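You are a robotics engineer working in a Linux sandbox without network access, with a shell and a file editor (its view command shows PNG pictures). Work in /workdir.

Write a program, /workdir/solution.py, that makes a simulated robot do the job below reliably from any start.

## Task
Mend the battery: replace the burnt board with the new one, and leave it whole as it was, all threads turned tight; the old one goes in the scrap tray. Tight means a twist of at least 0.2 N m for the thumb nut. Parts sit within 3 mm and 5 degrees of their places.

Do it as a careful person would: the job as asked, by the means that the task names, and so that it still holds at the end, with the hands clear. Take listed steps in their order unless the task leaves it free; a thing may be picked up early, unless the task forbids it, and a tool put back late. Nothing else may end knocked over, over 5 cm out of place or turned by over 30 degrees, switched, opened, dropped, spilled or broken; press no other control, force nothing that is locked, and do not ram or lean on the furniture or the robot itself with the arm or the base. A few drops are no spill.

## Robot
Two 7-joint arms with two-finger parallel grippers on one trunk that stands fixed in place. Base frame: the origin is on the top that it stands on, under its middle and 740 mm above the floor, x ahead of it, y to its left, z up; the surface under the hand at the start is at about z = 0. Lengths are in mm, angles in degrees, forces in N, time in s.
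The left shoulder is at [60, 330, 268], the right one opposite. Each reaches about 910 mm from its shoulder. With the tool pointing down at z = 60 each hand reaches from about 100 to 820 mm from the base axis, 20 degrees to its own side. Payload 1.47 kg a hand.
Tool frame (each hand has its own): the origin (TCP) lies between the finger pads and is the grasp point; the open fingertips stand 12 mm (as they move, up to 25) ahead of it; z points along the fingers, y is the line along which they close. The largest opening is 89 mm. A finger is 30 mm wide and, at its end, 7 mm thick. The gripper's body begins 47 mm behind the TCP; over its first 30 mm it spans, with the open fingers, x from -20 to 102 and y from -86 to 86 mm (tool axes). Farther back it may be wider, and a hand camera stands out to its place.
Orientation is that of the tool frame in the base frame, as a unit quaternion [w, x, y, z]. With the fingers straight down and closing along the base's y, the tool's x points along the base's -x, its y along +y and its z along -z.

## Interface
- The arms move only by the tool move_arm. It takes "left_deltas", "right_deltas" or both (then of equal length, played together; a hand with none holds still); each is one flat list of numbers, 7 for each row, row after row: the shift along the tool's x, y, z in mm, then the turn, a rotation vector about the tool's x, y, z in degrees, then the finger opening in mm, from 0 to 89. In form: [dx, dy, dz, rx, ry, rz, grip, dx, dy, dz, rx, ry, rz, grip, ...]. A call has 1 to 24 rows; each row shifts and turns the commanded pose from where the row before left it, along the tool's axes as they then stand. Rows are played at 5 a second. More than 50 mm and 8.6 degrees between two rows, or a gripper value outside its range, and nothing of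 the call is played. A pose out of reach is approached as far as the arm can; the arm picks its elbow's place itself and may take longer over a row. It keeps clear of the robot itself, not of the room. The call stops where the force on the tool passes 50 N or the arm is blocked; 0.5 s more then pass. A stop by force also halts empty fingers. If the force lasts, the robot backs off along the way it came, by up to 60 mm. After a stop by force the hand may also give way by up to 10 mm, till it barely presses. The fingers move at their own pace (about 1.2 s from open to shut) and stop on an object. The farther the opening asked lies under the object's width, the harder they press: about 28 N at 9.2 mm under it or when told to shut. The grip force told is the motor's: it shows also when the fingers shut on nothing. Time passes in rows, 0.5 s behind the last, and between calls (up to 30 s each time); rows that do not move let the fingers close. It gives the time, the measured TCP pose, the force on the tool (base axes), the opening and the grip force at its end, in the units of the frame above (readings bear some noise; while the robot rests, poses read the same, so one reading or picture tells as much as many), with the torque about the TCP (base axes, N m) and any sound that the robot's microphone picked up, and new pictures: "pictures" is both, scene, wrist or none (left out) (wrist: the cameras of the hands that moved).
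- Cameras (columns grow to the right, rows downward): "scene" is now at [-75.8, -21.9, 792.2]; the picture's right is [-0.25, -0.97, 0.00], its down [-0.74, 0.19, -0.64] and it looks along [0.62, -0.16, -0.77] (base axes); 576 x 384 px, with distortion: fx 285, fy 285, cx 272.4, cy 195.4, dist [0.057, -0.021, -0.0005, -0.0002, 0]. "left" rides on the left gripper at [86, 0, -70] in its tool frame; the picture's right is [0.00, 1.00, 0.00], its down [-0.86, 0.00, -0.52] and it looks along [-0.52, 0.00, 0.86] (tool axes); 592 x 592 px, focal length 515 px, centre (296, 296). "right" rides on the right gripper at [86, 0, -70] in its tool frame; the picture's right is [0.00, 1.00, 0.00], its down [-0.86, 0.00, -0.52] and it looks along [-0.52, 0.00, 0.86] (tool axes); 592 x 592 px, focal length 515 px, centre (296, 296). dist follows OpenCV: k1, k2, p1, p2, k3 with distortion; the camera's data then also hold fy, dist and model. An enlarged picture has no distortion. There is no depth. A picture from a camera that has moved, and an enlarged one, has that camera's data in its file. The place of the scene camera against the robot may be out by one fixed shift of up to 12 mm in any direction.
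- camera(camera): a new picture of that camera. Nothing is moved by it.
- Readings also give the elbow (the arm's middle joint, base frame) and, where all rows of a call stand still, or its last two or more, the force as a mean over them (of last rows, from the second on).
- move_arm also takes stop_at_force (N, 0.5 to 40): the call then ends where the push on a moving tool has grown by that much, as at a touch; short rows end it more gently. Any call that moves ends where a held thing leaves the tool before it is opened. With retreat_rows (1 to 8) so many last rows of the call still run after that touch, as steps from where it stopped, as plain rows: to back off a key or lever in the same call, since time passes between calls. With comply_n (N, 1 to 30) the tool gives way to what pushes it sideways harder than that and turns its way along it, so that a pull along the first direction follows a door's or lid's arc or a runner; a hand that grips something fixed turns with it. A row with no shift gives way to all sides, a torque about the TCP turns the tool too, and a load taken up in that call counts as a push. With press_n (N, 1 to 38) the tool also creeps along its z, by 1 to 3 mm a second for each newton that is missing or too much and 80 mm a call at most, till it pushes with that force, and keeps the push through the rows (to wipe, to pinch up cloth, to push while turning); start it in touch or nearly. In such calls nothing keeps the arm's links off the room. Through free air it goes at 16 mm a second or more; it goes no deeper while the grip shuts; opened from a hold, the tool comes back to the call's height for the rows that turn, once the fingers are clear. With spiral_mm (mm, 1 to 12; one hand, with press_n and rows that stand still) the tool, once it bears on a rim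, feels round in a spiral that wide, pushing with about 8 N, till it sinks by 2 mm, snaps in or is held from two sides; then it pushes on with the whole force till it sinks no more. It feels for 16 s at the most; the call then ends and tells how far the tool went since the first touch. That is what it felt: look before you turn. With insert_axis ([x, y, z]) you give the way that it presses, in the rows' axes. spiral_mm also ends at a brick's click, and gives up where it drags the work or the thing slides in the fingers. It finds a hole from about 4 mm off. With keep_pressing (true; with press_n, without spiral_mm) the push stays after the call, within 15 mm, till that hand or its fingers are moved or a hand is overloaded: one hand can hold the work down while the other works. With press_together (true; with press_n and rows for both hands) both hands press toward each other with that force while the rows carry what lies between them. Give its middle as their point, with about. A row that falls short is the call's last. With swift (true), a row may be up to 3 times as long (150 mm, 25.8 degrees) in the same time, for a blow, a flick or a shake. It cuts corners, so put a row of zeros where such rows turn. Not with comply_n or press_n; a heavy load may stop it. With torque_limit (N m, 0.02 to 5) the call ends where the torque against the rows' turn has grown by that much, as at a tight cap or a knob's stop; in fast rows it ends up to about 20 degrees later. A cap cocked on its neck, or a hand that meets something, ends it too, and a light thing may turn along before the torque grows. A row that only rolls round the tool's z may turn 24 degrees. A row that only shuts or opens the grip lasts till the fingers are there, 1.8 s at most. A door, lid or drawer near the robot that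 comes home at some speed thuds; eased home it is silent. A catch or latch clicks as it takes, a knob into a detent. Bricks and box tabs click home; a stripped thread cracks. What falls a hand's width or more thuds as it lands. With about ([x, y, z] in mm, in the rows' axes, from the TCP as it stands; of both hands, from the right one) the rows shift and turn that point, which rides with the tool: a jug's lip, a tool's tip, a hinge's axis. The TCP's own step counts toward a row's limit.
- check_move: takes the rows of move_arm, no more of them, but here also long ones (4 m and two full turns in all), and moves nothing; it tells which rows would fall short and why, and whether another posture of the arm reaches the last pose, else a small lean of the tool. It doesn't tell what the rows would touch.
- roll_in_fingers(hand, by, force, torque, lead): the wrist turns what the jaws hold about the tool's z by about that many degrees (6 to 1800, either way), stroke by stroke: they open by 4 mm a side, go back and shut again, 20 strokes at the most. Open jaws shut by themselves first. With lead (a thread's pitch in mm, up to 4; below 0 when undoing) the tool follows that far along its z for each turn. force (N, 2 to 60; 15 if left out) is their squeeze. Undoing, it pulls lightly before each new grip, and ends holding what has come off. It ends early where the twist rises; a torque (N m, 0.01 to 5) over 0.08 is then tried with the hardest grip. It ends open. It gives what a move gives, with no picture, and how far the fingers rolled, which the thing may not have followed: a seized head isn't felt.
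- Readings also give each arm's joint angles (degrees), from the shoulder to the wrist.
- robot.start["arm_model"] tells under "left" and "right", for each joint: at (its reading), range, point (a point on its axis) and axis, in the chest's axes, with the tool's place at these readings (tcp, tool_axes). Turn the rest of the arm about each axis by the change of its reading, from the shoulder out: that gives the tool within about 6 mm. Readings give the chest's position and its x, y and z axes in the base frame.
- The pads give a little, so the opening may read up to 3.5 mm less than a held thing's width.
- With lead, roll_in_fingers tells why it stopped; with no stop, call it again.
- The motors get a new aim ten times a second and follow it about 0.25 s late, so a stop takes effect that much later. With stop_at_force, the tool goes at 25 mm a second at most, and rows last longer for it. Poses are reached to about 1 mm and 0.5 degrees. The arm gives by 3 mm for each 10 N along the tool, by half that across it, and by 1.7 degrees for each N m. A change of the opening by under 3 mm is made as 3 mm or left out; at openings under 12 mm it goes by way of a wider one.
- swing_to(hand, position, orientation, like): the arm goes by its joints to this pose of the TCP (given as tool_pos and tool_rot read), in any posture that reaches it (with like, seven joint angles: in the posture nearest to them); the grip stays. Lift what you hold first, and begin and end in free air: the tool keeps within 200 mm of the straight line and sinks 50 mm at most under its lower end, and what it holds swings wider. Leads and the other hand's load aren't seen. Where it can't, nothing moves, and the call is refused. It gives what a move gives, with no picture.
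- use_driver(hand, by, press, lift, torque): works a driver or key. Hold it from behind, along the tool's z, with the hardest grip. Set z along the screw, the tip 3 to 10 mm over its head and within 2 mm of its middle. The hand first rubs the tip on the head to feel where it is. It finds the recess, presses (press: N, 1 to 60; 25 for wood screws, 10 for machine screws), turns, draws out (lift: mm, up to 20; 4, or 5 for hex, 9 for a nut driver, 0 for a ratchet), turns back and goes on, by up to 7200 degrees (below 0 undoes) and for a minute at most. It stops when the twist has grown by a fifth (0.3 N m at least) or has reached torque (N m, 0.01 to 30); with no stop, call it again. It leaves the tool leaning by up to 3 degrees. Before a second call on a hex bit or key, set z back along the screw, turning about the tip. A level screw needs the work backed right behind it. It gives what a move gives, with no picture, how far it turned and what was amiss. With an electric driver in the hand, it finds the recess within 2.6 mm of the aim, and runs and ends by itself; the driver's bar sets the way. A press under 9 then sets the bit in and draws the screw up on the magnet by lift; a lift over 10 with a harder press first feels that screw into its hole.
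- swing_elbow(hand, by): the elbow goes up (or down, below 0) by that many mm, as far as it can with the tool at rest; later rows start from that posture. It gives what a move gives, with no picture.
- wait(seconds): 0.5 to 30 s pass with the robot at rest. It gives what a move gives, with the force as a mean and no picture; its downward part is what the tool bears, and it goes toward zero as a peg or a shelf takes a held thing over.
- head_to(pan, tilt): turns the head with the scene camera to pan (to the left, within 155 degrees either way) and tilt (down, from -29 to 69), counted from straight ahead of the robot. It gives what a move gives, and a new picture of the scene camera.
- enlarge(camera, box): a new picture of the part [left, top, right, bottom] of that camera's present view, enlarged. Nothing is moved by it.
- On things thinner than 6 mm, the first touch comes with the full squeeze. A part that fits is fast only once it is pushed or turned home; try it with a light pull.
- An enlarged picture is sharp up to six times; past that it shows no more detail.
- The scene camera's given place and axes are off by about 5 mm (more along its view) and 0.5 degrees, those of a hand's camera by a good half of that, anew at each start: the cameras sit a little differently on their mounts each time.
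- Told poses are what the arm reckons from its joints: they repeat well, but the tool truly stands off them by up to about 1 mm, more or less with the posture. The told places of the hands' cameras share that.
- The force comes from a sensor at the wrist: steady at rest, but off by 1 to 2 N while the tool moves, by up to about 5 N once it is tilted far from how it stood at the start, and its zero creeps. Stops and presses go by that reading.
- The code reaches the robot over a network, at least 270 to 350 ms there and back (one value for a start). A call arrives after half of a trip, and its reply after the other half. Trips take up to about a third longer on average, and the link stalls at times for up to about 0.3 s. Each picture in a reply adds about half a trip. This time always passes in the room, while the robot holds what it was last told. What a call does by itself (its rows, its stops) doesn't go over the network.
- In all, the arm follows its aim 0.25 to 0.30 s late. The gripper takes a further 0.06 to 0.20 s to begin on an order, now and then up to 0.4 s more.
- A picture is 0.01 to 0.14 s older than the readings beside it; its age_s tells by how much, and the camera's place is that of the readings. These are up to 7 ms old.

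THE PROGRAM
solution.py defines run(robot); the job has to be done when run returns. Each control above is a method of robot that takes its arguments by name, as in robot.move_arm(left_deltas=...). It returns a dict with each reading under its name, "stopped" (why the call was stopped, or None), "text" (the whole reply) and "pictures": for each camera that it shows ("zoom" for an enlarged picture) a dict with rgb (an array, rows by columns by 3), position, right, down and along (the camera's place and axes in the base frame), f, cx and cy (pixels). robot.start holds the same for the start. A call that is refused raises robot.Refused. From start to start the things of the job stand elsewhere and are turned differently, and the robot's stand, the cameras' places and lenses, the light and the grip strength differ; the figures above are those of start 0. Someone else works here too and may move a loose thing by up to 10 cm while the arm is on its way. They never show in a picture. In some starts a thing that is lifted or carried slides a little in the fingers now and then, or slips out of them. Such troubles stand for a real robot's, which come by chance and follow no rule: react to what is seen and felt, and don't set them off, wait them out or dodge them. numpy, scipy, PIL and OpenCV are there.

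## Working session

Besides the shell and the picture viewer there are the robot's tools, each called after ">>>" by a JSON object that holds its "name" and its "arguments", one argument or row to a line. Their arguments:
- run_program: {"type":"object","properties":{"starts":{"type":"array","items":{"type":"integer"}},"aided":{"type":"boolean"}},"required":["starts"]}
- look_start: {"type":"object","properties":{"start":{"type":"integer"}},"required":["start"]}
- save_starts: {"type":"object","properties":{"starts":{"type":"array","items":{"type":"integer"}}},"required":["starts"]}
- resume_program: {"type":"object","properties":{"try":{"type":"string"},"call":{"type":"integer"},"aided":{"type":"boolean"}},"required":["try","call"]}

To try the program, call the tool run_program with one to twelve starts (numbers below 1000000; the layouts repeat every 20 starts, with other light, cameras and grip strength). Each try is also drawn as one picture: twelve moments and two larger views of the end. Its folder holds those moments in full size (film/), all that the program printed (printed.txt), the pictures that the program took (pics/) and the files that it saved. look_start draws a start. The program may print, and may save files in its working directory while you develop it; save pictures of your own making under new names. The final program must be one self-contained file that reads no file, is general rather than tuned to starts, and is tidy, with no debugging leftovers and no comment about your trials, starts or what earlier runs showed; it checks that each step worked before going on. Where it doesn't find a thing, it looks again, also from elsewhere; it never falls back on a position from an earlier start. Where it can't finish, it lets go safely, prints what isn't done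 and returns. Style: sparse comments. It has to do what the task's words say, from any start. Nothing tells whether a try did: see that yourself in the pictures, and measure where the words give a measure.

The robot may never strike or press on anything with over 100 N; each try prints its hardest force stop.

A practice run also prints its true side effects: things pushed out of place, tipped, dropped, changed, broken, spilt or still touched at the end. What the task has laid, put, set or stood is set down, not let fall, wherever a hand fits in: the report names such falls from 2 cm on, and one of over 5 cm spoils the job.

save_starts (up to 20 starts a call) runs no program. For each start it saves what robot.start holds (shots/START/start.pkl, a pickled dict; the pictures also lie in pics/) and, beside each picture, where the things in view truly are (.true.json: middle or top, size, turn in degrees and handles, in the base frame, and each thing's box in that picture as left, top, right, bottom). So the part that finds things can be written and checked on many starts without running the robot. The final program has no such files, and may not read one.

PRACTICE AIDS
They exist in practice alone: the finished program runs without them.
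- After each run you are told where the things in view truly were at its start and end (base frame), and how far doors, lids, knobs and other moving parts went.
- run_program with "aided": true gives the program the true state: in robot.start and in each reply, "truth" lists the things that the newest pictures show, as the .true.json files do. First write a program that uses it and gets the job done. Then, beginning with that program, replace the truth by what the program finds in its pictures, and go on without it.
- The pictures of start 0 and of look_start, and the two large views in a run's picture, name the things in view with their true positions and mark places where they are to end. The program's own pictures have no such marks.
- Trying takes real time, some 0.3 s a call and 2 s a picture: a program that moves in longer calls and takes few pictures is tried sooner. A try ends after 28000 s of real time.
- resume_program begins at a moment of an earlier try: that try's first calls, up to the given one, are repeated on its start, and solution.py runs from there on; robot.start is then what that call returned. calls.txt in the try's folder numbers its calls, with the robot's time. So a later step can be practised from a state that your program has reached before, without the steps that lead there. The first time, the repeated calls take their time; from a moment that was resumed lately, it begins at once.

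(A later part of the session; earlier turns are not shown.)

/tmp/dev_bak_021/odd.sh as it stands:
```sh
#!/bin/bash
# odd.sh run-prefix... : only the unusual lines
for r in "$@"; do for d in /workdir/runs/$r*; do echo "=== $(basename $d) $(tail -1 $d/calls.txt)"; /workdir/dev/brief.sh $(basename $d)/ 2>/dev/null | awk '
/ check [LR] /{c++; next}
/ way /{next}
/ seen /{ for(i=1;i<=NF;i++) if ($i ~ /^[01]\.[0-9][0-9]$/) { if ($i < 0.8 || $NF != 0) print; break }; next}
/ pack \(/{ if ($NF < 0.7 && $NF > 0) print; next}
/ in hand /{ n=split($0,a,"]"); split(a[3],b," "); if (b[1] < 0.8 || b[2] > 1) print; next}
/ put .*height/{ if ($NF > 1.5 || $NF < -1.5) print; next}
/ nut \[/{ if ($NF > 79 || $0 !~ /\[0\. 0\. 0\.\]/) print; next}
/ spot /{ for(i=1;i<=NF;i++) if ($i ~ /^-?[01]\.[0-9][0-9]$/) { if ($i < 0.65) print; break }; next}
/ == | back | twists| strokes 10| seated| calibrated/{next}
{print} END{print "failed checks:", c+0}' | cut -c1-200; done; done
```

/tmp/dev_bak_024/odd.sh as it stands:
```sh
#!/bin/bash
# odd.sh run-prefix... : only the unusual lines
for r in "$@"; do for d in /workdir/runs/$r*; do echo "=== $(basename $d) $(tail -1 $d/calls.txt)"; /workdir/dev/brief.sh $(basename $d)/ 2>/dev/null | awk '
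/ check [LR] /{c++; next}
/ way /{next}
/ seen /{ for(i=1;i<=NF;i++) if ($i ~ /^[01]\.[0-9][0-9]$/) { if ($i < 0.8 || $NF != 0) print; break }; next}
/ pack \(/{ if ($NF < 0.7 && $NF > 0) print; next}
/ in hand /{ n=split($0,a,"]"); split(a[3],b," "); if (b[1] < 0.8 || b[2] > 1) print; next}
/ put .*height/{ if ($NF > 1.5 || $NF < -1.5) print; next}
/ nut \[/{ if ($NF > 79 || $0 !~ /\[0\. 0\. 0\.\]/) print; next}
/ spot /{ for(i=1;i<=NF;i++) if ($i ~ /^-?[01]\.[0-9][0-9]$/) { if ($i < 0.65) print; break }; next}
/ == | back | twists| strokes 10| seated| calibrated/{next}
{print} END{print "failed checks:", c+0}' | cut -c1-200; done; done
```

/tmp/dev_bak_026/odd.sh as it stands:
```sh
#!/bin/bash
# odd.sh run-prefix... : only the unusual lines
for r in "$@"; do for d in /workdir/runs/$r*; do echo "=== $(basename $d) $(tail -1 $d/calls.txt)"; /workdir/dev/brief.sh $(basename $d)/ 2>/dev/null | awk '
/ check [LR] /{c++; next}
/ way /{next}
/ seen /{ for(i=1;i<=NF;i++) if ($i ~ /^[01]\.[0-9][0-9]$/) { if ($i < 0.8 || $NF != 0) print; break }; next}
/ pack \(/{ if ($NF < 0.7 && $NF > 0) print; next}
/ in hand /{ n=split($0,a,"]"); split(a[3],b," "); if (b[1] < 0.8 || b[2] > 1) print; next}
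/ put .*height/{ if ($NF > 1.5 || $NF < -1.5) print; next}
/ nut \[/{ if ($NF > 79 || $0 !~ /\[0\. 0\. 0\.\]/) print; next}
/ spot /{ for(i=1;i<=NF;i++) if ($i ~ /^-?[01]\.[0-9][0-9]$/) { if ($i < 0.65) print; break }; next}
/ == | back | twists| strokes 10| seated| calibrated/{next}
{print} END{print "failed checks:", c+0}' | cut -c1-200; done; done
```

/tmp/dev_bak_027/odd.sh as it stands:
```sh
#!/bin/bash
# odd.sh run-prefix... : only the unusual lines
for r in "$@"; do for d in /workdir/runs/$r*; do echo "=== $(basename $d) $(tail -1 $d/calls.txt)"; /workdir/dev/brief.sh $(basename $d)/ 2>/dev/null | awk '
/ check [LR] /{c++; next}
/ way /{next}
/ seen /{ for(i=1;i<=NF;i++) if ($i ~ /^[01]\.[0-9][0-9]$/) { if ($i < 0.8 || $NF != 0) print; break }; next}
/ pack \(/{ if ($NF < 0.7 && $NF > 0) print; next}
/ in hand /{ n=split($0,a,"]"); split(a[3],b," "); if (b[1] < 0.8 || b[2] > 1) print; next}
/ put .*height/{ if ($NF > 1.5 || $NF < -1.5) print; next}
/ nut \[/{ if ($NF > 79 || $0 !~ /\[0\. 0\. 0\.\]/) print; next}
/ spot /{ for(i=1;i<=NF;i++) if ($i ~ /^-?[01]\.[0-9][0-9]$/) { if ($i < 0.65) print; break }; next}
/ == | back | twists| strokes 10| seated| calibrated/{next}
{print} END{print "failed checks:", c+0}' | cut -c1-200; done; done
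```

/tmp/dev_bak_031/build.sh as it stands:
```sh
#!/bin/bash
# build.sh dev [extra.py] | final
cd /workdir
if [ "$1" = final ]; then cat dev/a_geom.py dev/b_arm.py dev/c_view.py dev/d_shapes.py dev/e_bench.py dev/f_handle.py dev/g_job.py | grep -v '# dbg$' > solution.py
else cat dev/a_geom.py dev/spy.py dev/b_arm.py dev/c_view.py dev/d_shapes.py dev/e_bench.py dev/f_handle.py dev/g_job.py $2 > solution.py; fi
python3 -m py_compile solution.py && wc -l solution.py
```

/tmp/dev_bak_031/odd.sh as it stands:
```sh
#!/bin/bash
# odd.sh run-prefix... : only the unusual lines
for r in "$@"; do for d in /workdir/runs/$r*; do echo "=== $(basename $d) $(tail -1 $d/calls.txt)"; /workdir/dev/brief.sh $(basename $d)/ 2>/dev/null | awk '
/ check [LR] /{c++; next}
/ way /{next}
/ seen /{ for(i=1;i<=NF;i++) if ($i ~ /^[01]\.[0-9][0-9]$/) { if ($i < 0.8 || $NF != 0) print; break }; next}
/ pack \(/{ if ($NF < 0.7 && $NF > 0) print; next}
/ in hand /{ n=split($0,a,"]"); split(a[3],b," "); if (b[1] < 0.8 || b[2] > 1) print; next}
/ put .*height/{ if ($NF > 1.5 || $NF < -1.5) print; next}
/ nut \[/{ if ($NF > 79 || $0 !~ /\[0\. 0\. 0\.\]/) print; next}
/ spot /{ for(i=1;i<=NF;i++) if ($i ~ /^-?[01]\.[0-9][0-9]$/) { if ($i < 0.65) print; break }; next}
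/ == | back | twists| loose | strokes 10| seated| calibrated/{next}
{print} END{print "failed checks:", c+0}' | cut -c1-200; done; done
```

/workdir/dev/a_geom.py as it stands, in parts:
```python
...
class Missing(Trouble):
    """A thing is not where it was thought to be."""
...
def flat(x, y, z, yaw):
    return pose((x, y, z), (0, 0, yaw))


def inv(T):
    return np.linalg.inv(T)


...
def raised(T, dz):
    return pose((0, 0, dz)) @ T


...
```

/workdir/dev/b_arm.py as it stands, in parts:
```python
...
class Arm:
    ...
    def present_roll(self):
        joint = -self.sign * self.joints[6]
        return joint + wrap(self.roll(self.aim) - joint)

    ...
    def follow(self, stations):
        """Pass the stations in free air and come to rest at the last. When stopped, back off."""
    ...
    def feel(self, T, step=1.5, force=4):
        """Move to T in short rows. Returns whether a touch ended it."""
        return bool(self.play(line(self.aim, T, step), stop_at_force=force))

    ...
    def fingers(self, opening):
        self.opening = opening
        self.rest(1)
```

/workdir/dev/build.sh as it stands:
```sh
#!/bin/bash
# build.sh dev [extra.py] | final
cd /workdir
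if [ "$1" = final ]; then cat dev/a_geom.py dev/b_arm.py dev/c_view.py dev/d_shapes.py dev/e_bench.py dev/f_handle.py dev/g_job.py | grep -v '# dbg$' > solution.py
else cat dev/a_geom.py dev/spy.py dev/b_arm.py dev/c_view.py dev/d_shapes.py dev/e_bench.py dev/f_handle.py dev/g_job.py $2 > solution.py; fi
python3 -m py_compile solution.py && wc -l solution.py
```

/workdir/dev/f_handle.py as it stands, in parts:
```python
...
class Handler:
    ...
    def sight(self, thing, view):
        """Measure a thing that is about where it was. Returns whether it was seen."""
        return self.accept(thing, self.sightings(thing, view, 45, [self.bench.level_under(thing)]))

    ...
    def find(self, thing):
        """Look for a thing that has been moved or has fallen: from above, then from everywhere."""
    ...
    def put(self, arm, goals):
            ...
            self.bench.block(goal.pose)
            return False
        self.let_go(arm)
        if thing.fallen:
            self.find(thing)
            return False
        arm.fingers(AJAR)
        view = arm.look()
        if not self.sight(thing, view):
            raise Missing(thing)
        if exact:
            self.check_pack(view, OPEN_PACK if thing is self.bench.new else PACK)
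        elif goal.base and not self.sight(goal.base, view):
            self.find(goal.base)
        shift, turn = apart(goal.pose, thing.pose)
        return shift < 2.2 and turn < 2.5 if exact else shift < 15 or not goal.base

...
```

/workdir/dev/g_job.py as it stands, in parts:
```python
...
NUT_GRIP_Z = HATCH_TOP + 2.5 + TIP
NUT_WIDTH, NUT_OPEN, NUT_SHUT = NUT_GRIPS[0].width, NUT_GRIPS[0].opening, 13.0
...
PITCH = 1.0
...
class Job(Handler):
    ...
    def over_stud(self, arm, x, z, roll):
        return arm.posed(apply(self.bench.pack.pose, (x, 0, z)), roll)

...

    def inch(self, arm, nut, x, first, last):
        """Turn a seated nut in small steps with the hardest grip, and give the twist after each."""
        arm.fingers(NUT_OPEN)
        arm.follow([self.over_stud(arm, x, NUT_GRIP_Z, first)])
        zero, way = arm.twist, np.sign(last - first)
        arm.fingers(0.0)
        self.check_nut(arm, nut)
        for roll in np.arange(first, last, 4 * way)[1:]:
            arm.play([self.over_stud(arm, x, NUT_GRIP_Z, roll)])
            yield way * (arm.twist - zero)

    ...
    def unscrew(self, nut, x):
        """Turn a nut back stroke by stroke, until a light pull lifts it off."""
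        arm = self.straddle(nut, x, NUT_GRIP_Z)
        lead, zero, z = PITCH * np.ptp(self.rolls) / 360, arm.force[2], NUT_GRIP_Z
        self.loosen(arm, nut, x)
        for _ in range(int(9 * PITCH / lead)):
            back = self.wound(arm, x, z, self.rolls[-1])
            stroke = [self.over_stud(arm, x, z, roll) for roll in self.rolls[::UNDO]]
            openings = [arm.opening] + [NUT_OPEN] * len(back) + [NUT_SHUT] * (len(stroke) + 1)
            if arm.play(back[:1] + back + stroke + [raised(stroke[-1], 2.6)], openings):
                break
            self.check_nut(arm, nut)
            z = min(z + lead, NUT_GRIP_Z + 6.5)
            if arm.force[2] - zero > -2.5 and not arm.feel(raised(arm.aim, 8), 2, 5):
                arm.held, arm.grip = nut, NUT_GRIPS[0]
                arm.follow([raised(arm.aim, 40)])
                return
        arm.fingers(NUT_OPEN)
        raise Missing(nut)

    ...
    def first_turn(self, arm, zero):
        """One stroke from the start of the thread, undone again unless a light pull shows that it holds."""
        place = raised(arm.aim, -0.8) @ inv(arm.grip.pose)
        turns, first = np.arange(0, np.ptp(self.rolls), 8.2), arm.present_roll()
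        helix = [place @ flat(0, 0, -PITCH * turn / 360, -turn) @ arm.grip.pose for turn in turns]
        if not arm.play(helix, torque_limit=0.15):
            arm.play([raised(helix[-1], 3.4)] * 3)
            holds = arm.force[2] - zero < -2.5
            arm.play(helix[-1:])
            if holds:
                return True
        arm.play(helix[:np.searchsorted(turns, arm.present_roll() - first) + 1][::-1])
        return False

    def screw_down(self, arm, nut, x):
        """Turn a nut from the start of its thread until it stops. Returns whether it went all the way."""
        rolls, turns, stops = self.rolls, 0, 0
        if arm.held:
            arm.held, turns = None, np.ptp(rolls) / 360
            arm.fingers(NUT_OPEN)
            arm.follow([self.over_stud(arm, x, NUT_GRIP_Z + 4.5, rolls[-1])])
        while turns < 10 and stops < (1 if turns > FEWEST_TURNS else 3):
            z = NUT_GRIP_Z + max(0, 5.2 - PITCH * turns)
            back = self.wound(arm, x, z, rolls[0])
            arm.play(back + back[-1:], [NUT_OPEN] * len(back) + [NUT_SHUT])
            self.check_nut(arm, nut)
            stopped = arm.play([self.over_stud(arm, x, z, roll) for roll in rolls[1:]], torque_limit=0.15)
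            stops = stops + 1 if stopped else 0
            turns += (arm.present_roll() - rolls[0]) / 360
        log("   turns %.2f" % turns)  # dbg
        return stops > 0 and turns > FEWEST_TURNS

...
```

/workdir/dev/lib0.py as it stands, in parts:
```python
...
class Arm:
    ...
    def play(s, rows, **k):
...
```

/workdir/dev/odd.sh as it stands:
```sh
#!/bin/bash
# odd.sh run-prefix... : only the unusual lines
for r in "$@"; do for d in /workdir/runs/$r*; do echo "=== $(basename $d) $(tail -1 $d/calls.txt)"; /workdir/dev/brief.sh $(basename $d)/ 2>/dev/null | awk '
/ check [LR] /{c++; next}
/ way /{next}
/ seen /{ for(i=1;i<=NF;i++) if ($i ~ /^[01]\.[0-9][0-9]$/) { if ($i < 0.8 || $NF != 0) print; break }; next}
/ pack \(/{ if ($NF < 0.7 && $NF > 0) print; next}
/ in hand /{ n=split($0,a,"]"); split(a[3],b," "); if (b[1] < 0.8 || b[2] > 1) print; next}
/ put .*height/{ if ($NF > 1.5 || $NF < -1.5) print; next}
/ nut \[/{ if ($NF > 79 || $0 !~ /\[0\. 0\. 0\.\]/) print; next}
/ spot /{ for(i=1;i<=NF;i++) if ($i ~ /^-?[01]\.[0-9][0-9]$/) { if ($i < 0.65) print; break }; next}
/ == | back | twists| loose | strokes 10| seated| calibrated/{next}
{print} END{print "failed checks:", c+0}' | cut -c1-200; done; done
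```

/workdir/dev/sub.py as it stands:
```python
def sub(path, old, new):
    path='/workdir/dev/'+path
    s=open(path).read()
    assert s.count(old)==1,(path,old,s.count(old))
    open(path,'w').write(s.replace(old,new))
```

>>> {"name": "run_program", "arguments": {
  "starts": [212,131],
  "aided": true
}}

```text
start 212: the program ran to its end; ended at 926 s after 470 calls; force stops 0; side effects: none; picture: runs/033_start212/film.png
truly, at the start (base frame, mm): new board middle [49.0, 136.0, 8.0], turned -108.0 degrees; service hatch middle [260.0, -70.0, 79.0], turned -90.0 degrees; thumb nut middle [260.0, 0.0, 79.0], turned -90.0 degrees; thumb nut middle [260.0, -140.0, 79.0], turned -90.0 degrees; scrap top [204.0, -313.0, 4.0], turned -110.0 degrees; leaflet middle [532.0, -201.0, 133.0], turned -85.0 degrees; scooter pack middle [260.0, -40.0, 44.0], turned -90.0 degrees
truly, at the end (base frame, mm): new board middle [260.0, -70.0, 58.0], turned -90.0 degrees; service hatch middle [260.0, -69.0, 78.0], turned -90.0 degrees; thumb nut middle [260.0, 0.0, 79.0], turned 91.0 degrees; thumb nut middle [260.0, -140.0, 79.0], turned -76.0 degrees; burnt board middle [207.0, -307.0, 12.0], turned -111.0 degrees; scrap top [204.0, -313.0, 4.0], turned -110.0 degrees; scooter pack middle [260.0, -40.0, 44.0], turned -90.0 degrees; leaflet middle [532.0, -201.0, 133.0], turned -85.0 degrees; scrap tray middle [204.0, -313.0, 15.0], turned -110.0 degrees
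The new board is in, the pack is closed with both nuts tight, and the burnt board is in the tray.

start 131: the program ran to its end; ended at 998 s after 501 calls; force stops 0; side effects: none; picture: runs/033_start131/film.png
truly, at the start (base frame, mm): service hatch middle [260.0, 230.0, 79.0], turned -90.0 degrees; thumb nut middle [260.0, 300.0, 79.0], turned -90.0 degrees; thumb nut middle [260.0, 160.0, 79.0], turned -90.0 degrees; scrap top [164.0, -11.0, 4.0], turned -116.0 degrees; leaflet middle [512.0, 282.0, 133.0], turned -92.0 degrees; scooter pack middle [260.0, 260.0, 44.0], turned -90.0 degrees; scrap tray middle [164.0, -11.0, 15.0], turned -116.0 degrees
truly, at the end (base frame, mm): new board middle [260.0, 230.0, 58.0], turned -90.0 degrees; service hatch middle [260.0, 230.0, 78.0], turned -90.0 degrees; thumb nut middle [260.0, 300.0, 79.0], turned 27.0 degrees; thumb nut middle [260.0, 160.0, 79.0], turned -78.0 degrees; burnt board middle [166.0, -7.0, 12.0], turned -116.0 degrees; scrap top [164.0, -11.0, 4.0], turned -116.0 degrees; scooter pack middle [260.0, 260.0, 44.0], turned -90.0 degrees; leaflet middle [512.0, 282.0, 133.0], turned -92.0 degrees; scrap tray middle [164.0, -11.0, 15.0], turned -116.0 degrees
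The new board is in, the pack is closed with both nuts tight, and the burnt board is in the tray.
```

```bash
cd /workdir; dev/odd.sh 033; dev/odd.sh 032_start131 032_start144 | grep -v "burnt board" | head -40
```

```text
=== 033_start131 501 997.4 s move_arm
#1 spot pack 0.61 (259.0 268.3 0.0|-95.3 0.0)
#123 put thumb nut [0. 0. 0.] height 2.93
#164 in hand thumb nut [-1.04 0.93 -2.88] [-0.14 1.84 0. ] 0.62 6 (300.4 -39.2 67.4|0.6 1.8)
#240 put new board [0. 0. 0.] height 2.73
#251 seen new board 0.32 (258.1 229.1 52.2|-92.2 6.3) 0
#251 MISSING new board
#294 move_ R t581 n24 g0.0 p[442.1,-6.4,269.9] yaw11.3 tilt0.1 q[18,4,22,104,-1,70,30] F[-0.1,1.3,-0.1] Mz0.00 gap0.0/23 heard: thud / stopped in row 7 (right hand): the held thing left the tool; the 
#294 MISSING hatch
#307 move_ R t604 n2 g0.0 p[460.7,-37.7,85.2] yaw-0.2 tilt0.3 q[18,17,18,121,-8,42,42] F[0.2,1.2,-0.4] Mz-0.01 gap0.0/21 stopped in row 2 (right hand): the held thing left the tool; the commanded pose
#307 MISSING hatch
#325 in hand hatch [ 0.32 0.56 -5.79] [ 0.02 -0.37 0.17] 0.80 6 (258.9 231.1 131.9|-89.8 0.3)
#370 nut [0. 0. 0.] height 84.39
#376 nut [1.4 0. 0. ] height 84.39
#380 move_ R t734 n2 g13.2 p[262.5,302.1,127.2] yaw-167.6 tilt0.8 q[47,52,43,67,-35,72,-103] F[-0.2,1.1,-0.4] Mz-0.01 gap13.2/0 stopped in row 2 (right hand): the held thing left the tool; the command
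#380 MISSING thumb nut
#409 turns 5.97
#477 turns 6.01
#499 closed 0.98
failed checks: 20
=== 033_start212 470 926.3 s move_arm
#4 spot scrap tray 0.59 (196.0 -296.0 0.0|68.8 0.0)
#135 put thumb nut [0. 0. 0.] height 4.26
#262 seen new board 0.27 (259.8 -70.6 50.3|-89.8 1.1) 0
#262 MISSING new board
#305 move_ R t599 n13 g0.0 p[233.2,169.3,153.1] yaw41.5 tilt0.1 q[54,16,17,109,-5,54,33] F[-0.2,-0.3,-0.2] Mz0.00 gap0.0/18 stopped in row 4 (right hand): the held thing left the tool; the commanded p
#305 MISSING hatch
#323 pack (260.6 -38.5 0.1|-90.1 0.0) 0.20
#328 put hatch [0. 0. 0.] height 10.86
#382 turns 6.01
#446 turns 6.00
#468 closed 0.92
failed checks: 12
=== 032_start131 292 600.6 s move_arm
#1 spot pack 0.62 (259.0 268.3 0.0|-95.3 0.0)
#129 move_ R t307 n24 g13.0 p[282.9,80.1,154.2] yaw114.2 tilt0.2 q[37,4,23,124,-2,51,-51] F[-0.4,-0.2,-0.7] Mz-0.01 gap12.7/0 heard: thud / stopped in row 10 (right hand): the held thing left the tool
#129 MISSING thumb nut
#146 in hand thumb nut [-0.73 0.77 -0.47] [ 0.2 0.87 -0. ] 0.62 6 (299.4 -39.0 71.0|0.3 0.8)
#290 step()
#290 raise Trouble(f"the {thing.name} doesn't stay in the fingers or doesn't go to its place")
failed checks: 0
=== 032_start144 274 570.0 s move_arm
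#147 in hand hatch [0.49 0.6 0.13] [-0.01 -0.24 -0.09] 0.81 6 (280.7 259.7 70.0|-0.4 0.2)
#272 step()
#272 raise Trouble(f"the {thing.name} doesn't stay in the fingers or doesn't go to its place")
failed checks: 0
```

```bash
cd /workdir; for r in 033_start212 033_start131; do grep -n -B22 -A12 "MISSING new board" runs/$r/log.txt | grep -v "move_ .  t\|check" | cut -c1-170; echo; done; grep -h -A12 "put new board" runs/031*/log.txt | grep "seen new" | cut -c1-60
```

```text
493-#258 move_ L {'stop_at_force': 4} t520 n22 g17.0 p[263.3,-70.2,83.5] yaw0.0 tilt25.3 q[42,19,11,118,19,59,42] F[1.2,-0.1,0.1] Mz-0.02 gap29.9/24 stopped in row 22 (le
494-      T (newboa,[259,-70,58],-90,0)
495-   put new board [0. 0. 0.] height -0.02
499-#262 move_ L {'pictures': 'wrist'} t526 n1 g60.0 p[292.7,-69.4,146.9] yaw0.0 tilt25.4 q[40,16,10,110,17,70,43] F[0.3,-0.1,0.0] Mz-0.01 gap59.8/0 
500-   sight new board 0 (246.9 -75.8 50.0|-77.3 0.0) (252.7 -73.8 50.0|-73.6 0.0) 0.15 0.23
501-   sight new board 0 (246.9 -75.8 50.0|-77.3 0.0) (263.0 -75.2 55.9|-82.5 5.1) 0.20 0.11
502-   sight new board 0 (253.8 -75.6 55.4|-77.3 12.0) (259.8 -70.6 50.3|-89.8 1.1) 0.88 0.21
503-   sight new board 0 (253.8 -75.6 55.4|-77.3 12.0) (261.0 -76.2 61.2|-82.0 27.4) 0.17 0.18
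504-   sight new board 0 (260.8 -75.3 61.0|-77.3 25.0) (261.5 -75.9 60.5|-73.6 24.2) 0.10 0.05
505-   sight new board 0 (260.8 -75.3 61.0|-77.3 25.0) (254.9 -74.4 66.3|-79.9 20.8) 0.50 0.15
506-   sight new board 0 (269.0 -75.0 67.4|-77.3 42.0) (269.0 -75.0 67.4|-77.3 42.0) 0.00 0.05
507-   sight new board 0 (269.0 -75.0 67.4|-77.3 42.0) (268.7 -70.9 70.8|-67.7 35.7) 0.47 0.07
508-   sight new board 0 (259.6 -75.4 60.0|-77.3 12.0) (265.2 -78.7 63.0|-89.6 20.6) 0.20 0.18
509-   sight new board 0 (259.6 -75.4 60.0|-77.3 12.0) (265.6 -71.4 53.1|-88.4 4.4) 0.74 0.14
510-   sight new board 0 (272.6 -74.9 70.3|-77.3 25.0) (273.6 -74.1 74.5|-81.0 18.3) 0.10 0.12
511-   sight new board 0 (272.6 -74.9 70.3|-77.3 25.0) (268.2 -81.5 75.5|-55.7 30.5) 0.30 0.16
512-   sight new board 0 (287.6 -74.4 82.1|-77.3 42.0) (286.6 -74.2 81.8|-86.6 40.4) 0.09 -0.06
513-   sight new board 0 (287.6 -74.4 82.1|-77.3 42.0) (285.7 -73.3 84.4|-73.7 34.0) 0.04 -0.05
514-   seen new board 0.27 (259.8 -70.6 50.3|-89.8 1.1) 0
515:   MISSING new board
519-#266 move_ L {'pictures': 'wrist'} t531 n1 g89.0 p[258.7,-70.2,240.2] yaw-5.3 tilt0.4 q[46,-4,16,119,1,64,57] F[0.3,0.0,-0.1] Mz-0.01 gap88.7/0 
520-   sight new board 0 (83.4 116.2 0.0|174.6 0.0) (83.4 116.2 0.0|174.6 0.0) 0.00 0.25
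521-   sight new board 0 (83.4 116.2 0.0|174.6 0.0) (83.4 116.2 0.0|174.6 0.0) 0.00 0.25
522-   sight new board 0 (252.1 -74.5 50.0|-92.6 0.0) (258.8 -70.8 50.1|-90.0 0.0) 0.91 0.70
523-   sight new board 0 (252.1 -74.5 50.0|-92.6 0.0) (258.9 -70.8 50.1|-90.0 0.7) 1.00 0.71
524-   sight new board 0 (263.1 -70.8 68.0|-87.2 0.0) (262.7 -74.7 68.0|-90.1 0.0) 0.44 0.85
525-   sight new board 0 (263.1 -70.8 68.0|-87.2 0.0) (260.7 -72.1 55.5|-90.4 2.7) 0.92 0.64
526-   sight new board 0 (266.7 -70.8 80.0|-92.6 0.0) (265.5 -77.3 79.9|-90.0 0.0) 0.41 0.69
527-   sight new board 0 (266.7 -70.8 80.0|-92.6 0.0) (263.1 -74.1 64.1|-90.9 9.5) 0.84 0.72

449-#247 move_ L {'stop_at_force': 4} t502 n22 g17.0 p[263.6,230.5,82.4] yaw0.4 tilt25.2 q[7,-12,11,155,11,61,11] F[0.4,0.1,0.7] Mz-0.03 gap30.0/28 stopped in row 22 (lef
450-      T (newboa,[260,230,58],-90,0)
451-   put new board [0. 0. 0.] height 0.80
455-#251 move_ L {'pictures': 'wrist'} t507 n1 g60.0 p[292.4,230.3,145.5] yaw0.4 tilt25.2 q[6,-15,10,145,9,74,11] F[-0.4,0.0,0.0] Mz-0.01 gap60.1/0 
456-   sight new board 0 (247.1 225.2 50.0|-77.3 0.0) (252.7 227.0 50.0|-73.8 0.0) 0.11 0.24
457-   sight new board 0 (247.1 225.2 50.0|-77.3 0.0) (257.0 224.7 54.1|-76.4 3.4) 0.19 0.27
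458-   sight new board 0 (254.0 225.6 55.4|-77.3 12.0) (258.1 229.1 52.2|-92.2 6.3) 0.90 0.23
459-   sight new board 0 (254.0 225.6 55.4|-77.3 12.0) (260.6 225.7 61.2|-80.4 32.8) 0.17 0.14
460-   sight new board 0 (261.0 226.1 61.0|-77.3 25.0) (270.4 233.7 67.7|-59.2 29.0) 0.14 -0.01
461-   sight new board 0 (261.0 226.1 61.0|-77.3 25.0) (255.8 226.5 66.5|-80.7 21.1) 0.45 0.12
462-   sight new board 0 (269.1 226.6 67.4|-77.3 42.0) (269.1 226.6 67.4|-77.3 42.0) 0.00 -0.00
463-   sight new board 0 (269.1 226.6 67.4|-77.3 42.0) (273.9 231.6 72.7|-64.1 40.8) 0.42 -0.06
464-   sight new board 0 (259.7 226.0 60.0|-77.3 12.0) (269.9 222.0 66.1|-90.2 23.4) 0.13 0.10
465-   sight new board 0 (259.7 226.0 60.0|-77.3 12.0) (259.4 226.9 57.5|-94.9 15.4) 0.83 0.08
466-   sight new board 0 (272.8 226.9 70.3|-77.3 25.0) (266.4 227.6 68.3|-80.9 23.6) 0.09 0.01
467-   sight new board 0 (272.8 226.9 70.3|-77.3 25.0) (266.7 219.8 74.1|-56.1 30.3) 0.26 0.14
468-   sight new board 0 (287.8 227.9 82.1|-77.3 42.0) (285.9 226.8 82.5|-73.6 35.7) 0.05 -0.15
469-   sight new board 0 (287.8 227.9 82.1|-77.3 42.0) (285.2 228.9 84.8|-73.2 32.6) 0.04 0.06
470-   seen new board 0.32 (258.1 229.1 52.2|-92.2 6.3) 0
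471:   MISSING new board
475-#255 move_ L {'pictures': 'wrist'} t512 n1 g89.0 p[257.5,229.3,239.7] yaw-4.5 tilt0.2 q[11,-55,11,155,9,78,11] F[-0.1,-0.3,-0.2] Mz0.01 gap88.8/0 
476-   sight new board 0 (79.9 402.5 0.0|174.6 0.0) (79.9 402.5 0.0|174.6 0.0) 0.00 0.25
477-   sight new board 0 (79.9 402.5 0.0|174.6 0.0) (79.9 402.5 0.0|174.6 0.0) 0.00 0.25
478-   sight new board 0 (255.9 226.5 50.0|-92.6 0.0) (259.4 229.9 50.2|-89.9 0.0) 0.96 0.72
479-   sight new board 0 (255.9 226.5 50.0|-92.6 0.0) (259.6 230.0 50.4|-89.8 1.4) 0.98 0.73
480-   sight new board 0 (263.3 230.2 68.0|-87.2 0.0) (263.1 226.5 67.8|-90.0 0.0) 0.46 0.84
481-   sight new board 0 (263.3 230.2 68.0|-87.2 0.0) (264.1 226.5 65.9|-90.8 10.3) 0.86 0.67
482-   sight new board 0 (266.9 226.5 80.0|-92.6 0.0) (265.8 224.1 79.9|-90.0 0.0) 0.46 0.67
483-   sight new board 0 (266.9 226.5 80.0|-92.6 0.0) (264.3 226.4 66.7|-90.9 10.7) 0.85 0.63

   seen new board 0.96 (570.2 -39.2 50.2|0.1 0.0) 0
   seen new board 0.97 (571.5 -40.5 50.3|0.2 0.0) 0
   seen new board 0.97 (160.4 -19.6 50.5|-89.7 0.0) 0
   seen new board 0.96 (260.0 -70.8 50.2|-89.8 0.0) 0
   seen new board 1.00 (98.8 139.4 0.7|-30.1 0.0) 0
   seen new board 0.93 (262.0 -70.1 50.4|-90.2 0.0) 0
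   seen new board 0.96 (568.5 -38.4 50.4|0.3 0.1) 0
   seen new board 0.99 (529.4 40.7 50.8|-179.9 0.0) 0
   seen new board 0.97 (259.8 -120.4 50.2|-89.8 0.0) 0
   seen new board 0.96 (260.8 -68.6 49.9|-89.9 0.1) 0
   seen new board 0.94 (259.1 230.1 49.9|-89.8 0.0) 0
```

```bash
cd /workdir; awk '/^#35[5-9] |^#3[678][0-9] |^#39[0-9] /{p=1} /^#400 /{p=0} p' runs/033_start131/log.txt | grep -v "check . ok\|   sight" | cut -c1-175 | sed 's/q\[[^]]*\]//'
```

```text
#355 move_ R  t688 n2 g13.2 p[260.3,300.2,112.8] yaw-167.7 tilt0.5  F[0.2,1.3,-0.5] Mz-0.01 gap26.0/28 
      T (thumbn,[259,300,93],38,0)
#356 move_ R  t689 n2 g13.2 p[261.6,300.6,112.7] yaw-167.7 tilt0.5  F[0.0,1.1,-0.6] Mz-0.01 gap26.0/28 
      T (thumbn,[260,300,93],38,0)
#357 move_ R {'stop_at_force': 4} t692 n9 g13.2 p[261.8,300.4,104.9] yaw-167.7 tilt0.5  F[0.2,0.7,0.2] Mz-0.02 gap26.0/28 stopped in row 9 (right han
      T (thumbn,[260,300,85],38,0)
   nut [0. 0. 0.] height 77.44
#358 move_ R {'torque_limit': 0.15} t698 n24 g13.2 p[259.6,300.4,104.6] yaw3.9 tilt0.5  F[-1.0,-3.5,1.6] Mz0.01 gap26.0/28 
      T (thumbn,[260,300,85],-151,0)
#359 move_ R {'torque_limit': 0.15} t700 n6 g13.2 p[260.0,301.1,104.5] yaw-45.5 tilt0.5  F[-0.9,-4.0,1.7] Mz0.01 gap26.0/28 
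      T (thumbn,[260,300,85],160,0)
#360 move_ R  t701 n3 g13.2 p[259.9,301.1,104.5] yaw-45.7 tilt0.6  F[-0.4,-1.8,-2.8] Mz0.00 gap26.0/28 
#361 move_ R  t702 n1 g13.2 p[259.9,301.2,104.5] yaw-45.7 tilt0.7  F[-1.2,-4.6,1.4] Mz0.00 gap26.0/28 
#362 move_ R  t708 n24 g13.2 p[261.3,299.9,104.7] yaw142.7 tilt0.2  F[-0.9,-3.8,1.8] Mz-0.02 gap26.0/28 
      T (newboa,[260,231,58],-90,0) (thumbn,[260,300,85],-13,0)
#363 move_ R  t710 n6 g13.2 p[261.4,300.4,104.8] yaw-167.9 tilt0.6  F[-0.8,-2.8,1.9] Mz-0.03 gap25.6/28 
      T (thumbn,[260,300,85],36,0)
#364 move_ R  t711 n2 g13.2 p[260.8,299.8,104.9] yaw-167.8 tilt0.6  F[2.4,6.0,-13.5] Mz0.03 gap25.6/28 
      T (newboa,[259,230,58],-90,0) (service,[260,230,79],-90,0) (thumbn,[260,300,86],36,0)
#365 move_ R {'pictures': 'wrist'} t712 n1 g13.2 p[260.8,299.8,104.9] yaw-167.8 tilt0.6  F[2.3,5.7,-13.5] Mz0.03 gap25.6/28 
   in hand thumb nut [-0.24 -0.14  0.46] [-0.29 -0.15 -0.  ] 0.88 1 (259.9 300.1 77.9|-107.8 0.3)
#366 move_ R  t714 n2 g13.2 p[260.8,300.0,105.0] yaw-167.8 tilt0.6  F[1.8,-0.2,-16.6] Mz0.01 gap25.6/28 
#367 move_ R  t715 n2 g13.2 p[259.9,300.3,111.8] yaw-167.8 tilt0.6  F[1.3,-1.3,-16.2] Mz0.00 gap25.2/28 
      T (newboa,[259,231,59],-90,0) (scooter,[259,260,45],-90,0) (service,[260,231,79],-90,0) (thumbn,[259,300,86],27,0)
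#368 move_ R  t716 n2 g13.2 p[260.0,300.3,112.0] yaw-167.3 tilt0.6  F[-0.2,-2.1,-16.7] Mz-0.02 gap25.2/28 
      T (thumbn,[259,300,86],28,0)
#369 move_ R  t718 n2 g13.2 p[261.0,300.8,111.9] yaw-167.8 tilt0.4  F[-1.5,-3.3,-15.5] Mz0.03 gap25.2/28 
      T (newboa,[260,231,59],-90,1) (scooter,[260,261,45],-90,1) (service,[260,231,79],-90,1) (thumbn,[260,301,86],27,0)
#370 move_ R {'stop_at_force': 4} t720 n9 g13.2 p[260.6,300.9,111.4] yaw-167.8 tilt0.4  F[-1.1,-4.8,-6.9] Mz-0.01 gap25.2/28 stopped in row 5 (right 
      T (newboa,[260,231,58],-90,0) (scooter,[260,261,44],-90,0) (service,[260,231,79],-90,0) (thumbn,[260,301,85],27,0)
   nut [0. 0. 0.] height 84.39
#371 move_ R  t721 n2 g13.2 p[260.5,300.9,111.5] yaw-167.8 tilt0.2  F[3.4,-0.6,-11.9] Mz0.02 gap25.2/28 
#372 move_ R  t722 n2 g13.2 p[260.5,300.9,111.5] yaw-167.8 tilt0.2  F[3.2,-2.3,-8.7] Mz0.03 gap25.2/28 
#373 move_ R  t724 n2 g13.2 p[260.0,300.7,111.3] yaw-167.8 tilt0.2  F[3.1,1.2,-11.0] Mz0.02 gap25.2/27 
      T (newboa,[259,231,58],-90,0)
#374 move_ R  t725 n2 g13.2 p[260.0,300.6,111.3] yaw-167.4 tilt0.3  F[3.4,1.8,-11.2] Mz-0.03 gap25.2/28 
      T (thumbn,[260,301,85],28,0)
#375 move_ R  t726 n2 g13.2 p[260.0,300.8,111.4] yaw-168.1 tilt0.6  F[3.9,1.7,-12.5] Mz0.03 gap25.2/28 
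      T (scooter,[260,260,44],-90,0) (thumbn,[260,301,85],27,0)
#376 move_ R {'stop_at_force': 4} t728 n9 g13.2 p[260.0,300.7,111.4] yaw-168.1 tilt0.4  F[2.0,-1.8,-7.5] Mz0.03 gap25.2/28 stopped in row 7 (right ha
      T (thumbn,[260,300,85],27,0)
   nut [1.4 0.  0. ] height 84.39
#377 move_ R  t730 n2 g13.2 p[260.0,300.8,111.4] yaw-167.6 tilt0.6  F[0.3,-2.2,-11.0] Mz-0.02 gap25.2/28 
      T (scooter,[260,261,44],-90,0) (thumbn,[260,301,85],28,0)
#378 move_ R {'pictures': 'wrist'} t731 n1 g13.2 p[260.0,300.8,111.4] yaw-167.6 tilt0.6  F[0.5,-2.3,-10.9] Mz-0.02 gap25.2/28 
   in hand thumb nut [-0.59 -0.15 -6.75] [-0.4 -0.3 -0. ] 0.88 1 (259.8 301.1 77.6|-107.6 0.4)
#379 move_ R  t732 n2 g13.2 p[260.0,300.7,111.8] yaw-167.6 tilt0.6  F[0.0,1.1,-16.1] Mz-0.03 gap25.2/28 
      T (scooter,[260,260,44],-90,0) (thumbn,[260,300,86],28,0)
#380 move_ R  t734 n2 g13.2 p[262.5,302.1,127.2] yaw-167.6 tilt0.8  F[-0.2,1.1,-0.4] Mz-0.01 gap13.2/0 stopped in row 2 (right hand): the held thing 
      T (newboa,[259,230,58],-90,0) (scooter,[260,259,44],-90,0) (service,[260,230,79],-90,0) (thumbn,[260,299,85],28,0)
   MISSING thumb nut
#381 move_ R  t735 n2 g13.2 p[262.0,302.6,167.5] yaw-167.6 tilt0.8  F[-0.1,1.2,0.1] Mz-0.01 gap13.2/0 
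#383 move_ R  t737 n3 g89.0 p[263.7,302.2,240.3] yaw-167.8 tilt0.1  F[0.7,0.9,-0.2] Mz-0.01 gap75.6/0 
#384 move_ R {'pictures': 'wrist'} t738 n1 g89.0 p[263.0,302.4,240.0] yaw-167.7 tilt0.1  F[0.1,0.9,0.1] Mz-0.01 gap88.3/0 
   seen thumb nut 1.08 (260.3 300.4 76.2|-90.0 0.0) 0
#386 move_ R  t746 n24 g60.0 p[261.0,301.1,191.9] yaw13.1 tilt0.3  F[0.1,1.2,0.1] Mz0.00 gap59.6/0 
#387 move_ R  t749 n9 g60.0 p[259.7,300.8,176.0] yaw-46.5 tilt0.2  F[-0.1,1.0,-0.1] Mz-0.01 gap59.6/0 
#389 move_ R {'pictures': 'wrist'} t750 n1 g60.0 p[259.9,300.7,175.9] yaw-46.4 tilt0.3  F[0.2,1.0,0.3] Mz-0.01 gap59.6/0 
   pack (259.7 260.9 0.0|-90.0 0.0) 0.91
#390 move_ R  t752 n3 g36.0 p[259.7,300.2,127.6] yaw-46.4 tilt0.3  F[0.3,1.1,-0.2] Mz-0.01 gap35.6/0 
#391 move_ R {'stop_at_force': 8} t754 n6 g36.0 p[259.3,300.1,104.7] yaw-46.4 tilt0.4  F[0.5,1.2,0.1] Mz-0.01 gap35.6/0 
#392 move_ R  t758 n12 g13.0 p[259.5,299.4,104.8] yaw-167.1 tilt0.0  F[-0.3,-3.1,1.1] Mz0.00 gap25.2/28 
#393 move_ R {'torque_limit': 0.15} t761 n10 g13.0 p[260.4,299.3,104.4] yaw-46.7 tilt0.0  F[1.4,-3.0,0.3] Mz0.02 gap25.2/28 
      T (thumbn,[260,299,85],148,0)
#394 move_ R  t766 n12 g13.0 p[260.3,299.6,104.0] yaw-167.6 tilt0.1  F[0.4,-1.9,0.5] Mz0.00 gap25.2/28 
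#395 move_ R {'torque_limit': 0.15} t769 n10 g13.0 p[260.0,299.6,103.4] yaw-46.8 tilt0.2  F[0.2,-2.4,0.1] Mz0.03 gap25.2/28 
      T (thumbn,[260,299,84],-91,0)
#396 move_ R  t774 n12 g13.0 p[260.1,299.5,103.7] yaw-167.3 tilt0.2  F[-0.1,-2.4,1.1] Mz0.01 gap25.2/28 
      T (thumbn,[260,300,84],-91,0)
#397 move_ R {'torque_limit': 0.15} t777 n10 g13.0 p[260.2,299.6,103.1] yaw-46.2 tilt0.3  F[-0.4,-1.7,1.4] Mz0.01 gap25.2/28 
      T (scooter,[260,260,44],-90,0) (thumbn,[260,300,83],30,0)
#398 move_ R  t781 n12 g13.0 p[259.5,299.6,102.4] yaw-167.4 tilt0.3  F[-0.9,-2.3,0.1] Mz0.00 gap25.2/28 
#399 move_ R {'torque_limit': 0.15} t784 n10 g13.0 p[260.4,299.6,101.8] yaw-46.8 tilt0.1  F[1.6,-3.5,0.0] Mz0.01 gap25.2/28 
      T (thumbn,[260,300,83],150,0)
```

```bash
cd /workdir/dev; python3 - <<'EOF'
from sub import sub
f='g_job.py'
sub(f,'''    def inch(self, arm''','''    def stays(self, arm, zero):
        """Whether the nut in the fingers withstands a light pull. If not, it ends lifted off its stud."""
        return arm.force[2] - zero < -2.5 or arm.feel(raised(arm.aim, 8), 2, 5)

    def inch(self, arm''')
sub(f,'''            if arm.force[2] - zero > -2.5 and not arm.feel(raised(arm.aim, 8), 2, 5):
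''','''            if not self.stays(arm, zero):
''')
sub(f,'''        """One stroke from the start of the thread, undone again unless a light pull shows that it holds."""
        place = raised(arm.aim, -0.8) @ inv(arm.grip.pose)
        turns, first = np.arange(0, np.ptp(self.rolls), 8.2), arm.present_roll()
        helix = [place @ flat(0, 0, -PITCH * turn / 360, -turn) @ arm.grip.pose for turn in turns]
        if not arm.play(helix, torque_limit=0.15):
            arm.play([raised(helix[-1], 3.4)] * 3)
            holds = arm.force[2] - zero < -2.5
            arm.play(helix[-1:])
            if holds:
                return True
        arm.play(helix[:np.searchsorted(turns, arm.present_roll() - first) + 1][::-1])
        return False
''','''        """One stroke from the start of the thread, undone if it jams. Returns whether the thread holds."""
        place = raised(arm.aim, -0.8) @ inv(arm.grip.pose)
        turns, first = np.arange(0, np.ptp(self.rolls), 8.2), arm.present_roll()
        helix = [place @ flat(0, 0, -PITCH * turn / 360, -turn) @ arm.grip.pose for turn in turns]
        if arm.play(helix, torque_limit=0.15):
            arm.play(helix[:np.searchsorted(turns, arm.present_roll() - first) + 1][::-1])
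            helix = helix[:1]
        arm.play([raised(helix[-1], 3.4)] * 3)
        holds = self.stays(arm, zero)
        arm.play(helix[-1:] if holds else [raised(T, 11) for T in helix[::-1]])
        return holds
''')
sub(f,'''            arm.held, turns = None, np.ptp(rolls) / 360
            arm.fingers(NUT_OPEN)
            arm.follow([self.over_stud(arm, x, NUT_GRIP_Z + 4.5, rolls[-1])])
''','''            arm.held, turns = None, (arm.present_roll() - rolls[0]) / 360
            arm.fingers(NUT_OPEN)
            arm.follow([self.over_stud(arm, x, NUT_GRIP_Z + 4.5, arm.present_roll())])
''')
f='f_handle.py'
sub(f,'''        if not self.sight(thing, view):
            raise Missing(thing)
        if exact:''','''        if not self.sight(thing, view):
            self.find(thing)
        if exact:''')
EOF
cd ..; dev/build.sh dev; grep -h "turns" runs/031*/log.txt | tr -d '\n'
```

```text
1706 solution.py
   turns 5.99   turns 6.01   turns 6.01   turns 6.01   turns 6.07   turns 6.02   turns 6.00   turns 6.02   turns 6.03   turns 6.01   turns 6.00   turns 6.01   turns 6.00   turns 6.01   turns 5.97   turns 6.01   turns 6.04   turns 6.01   turns 6.03   turns 6.01   turns 6.01   turns 5.99
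```

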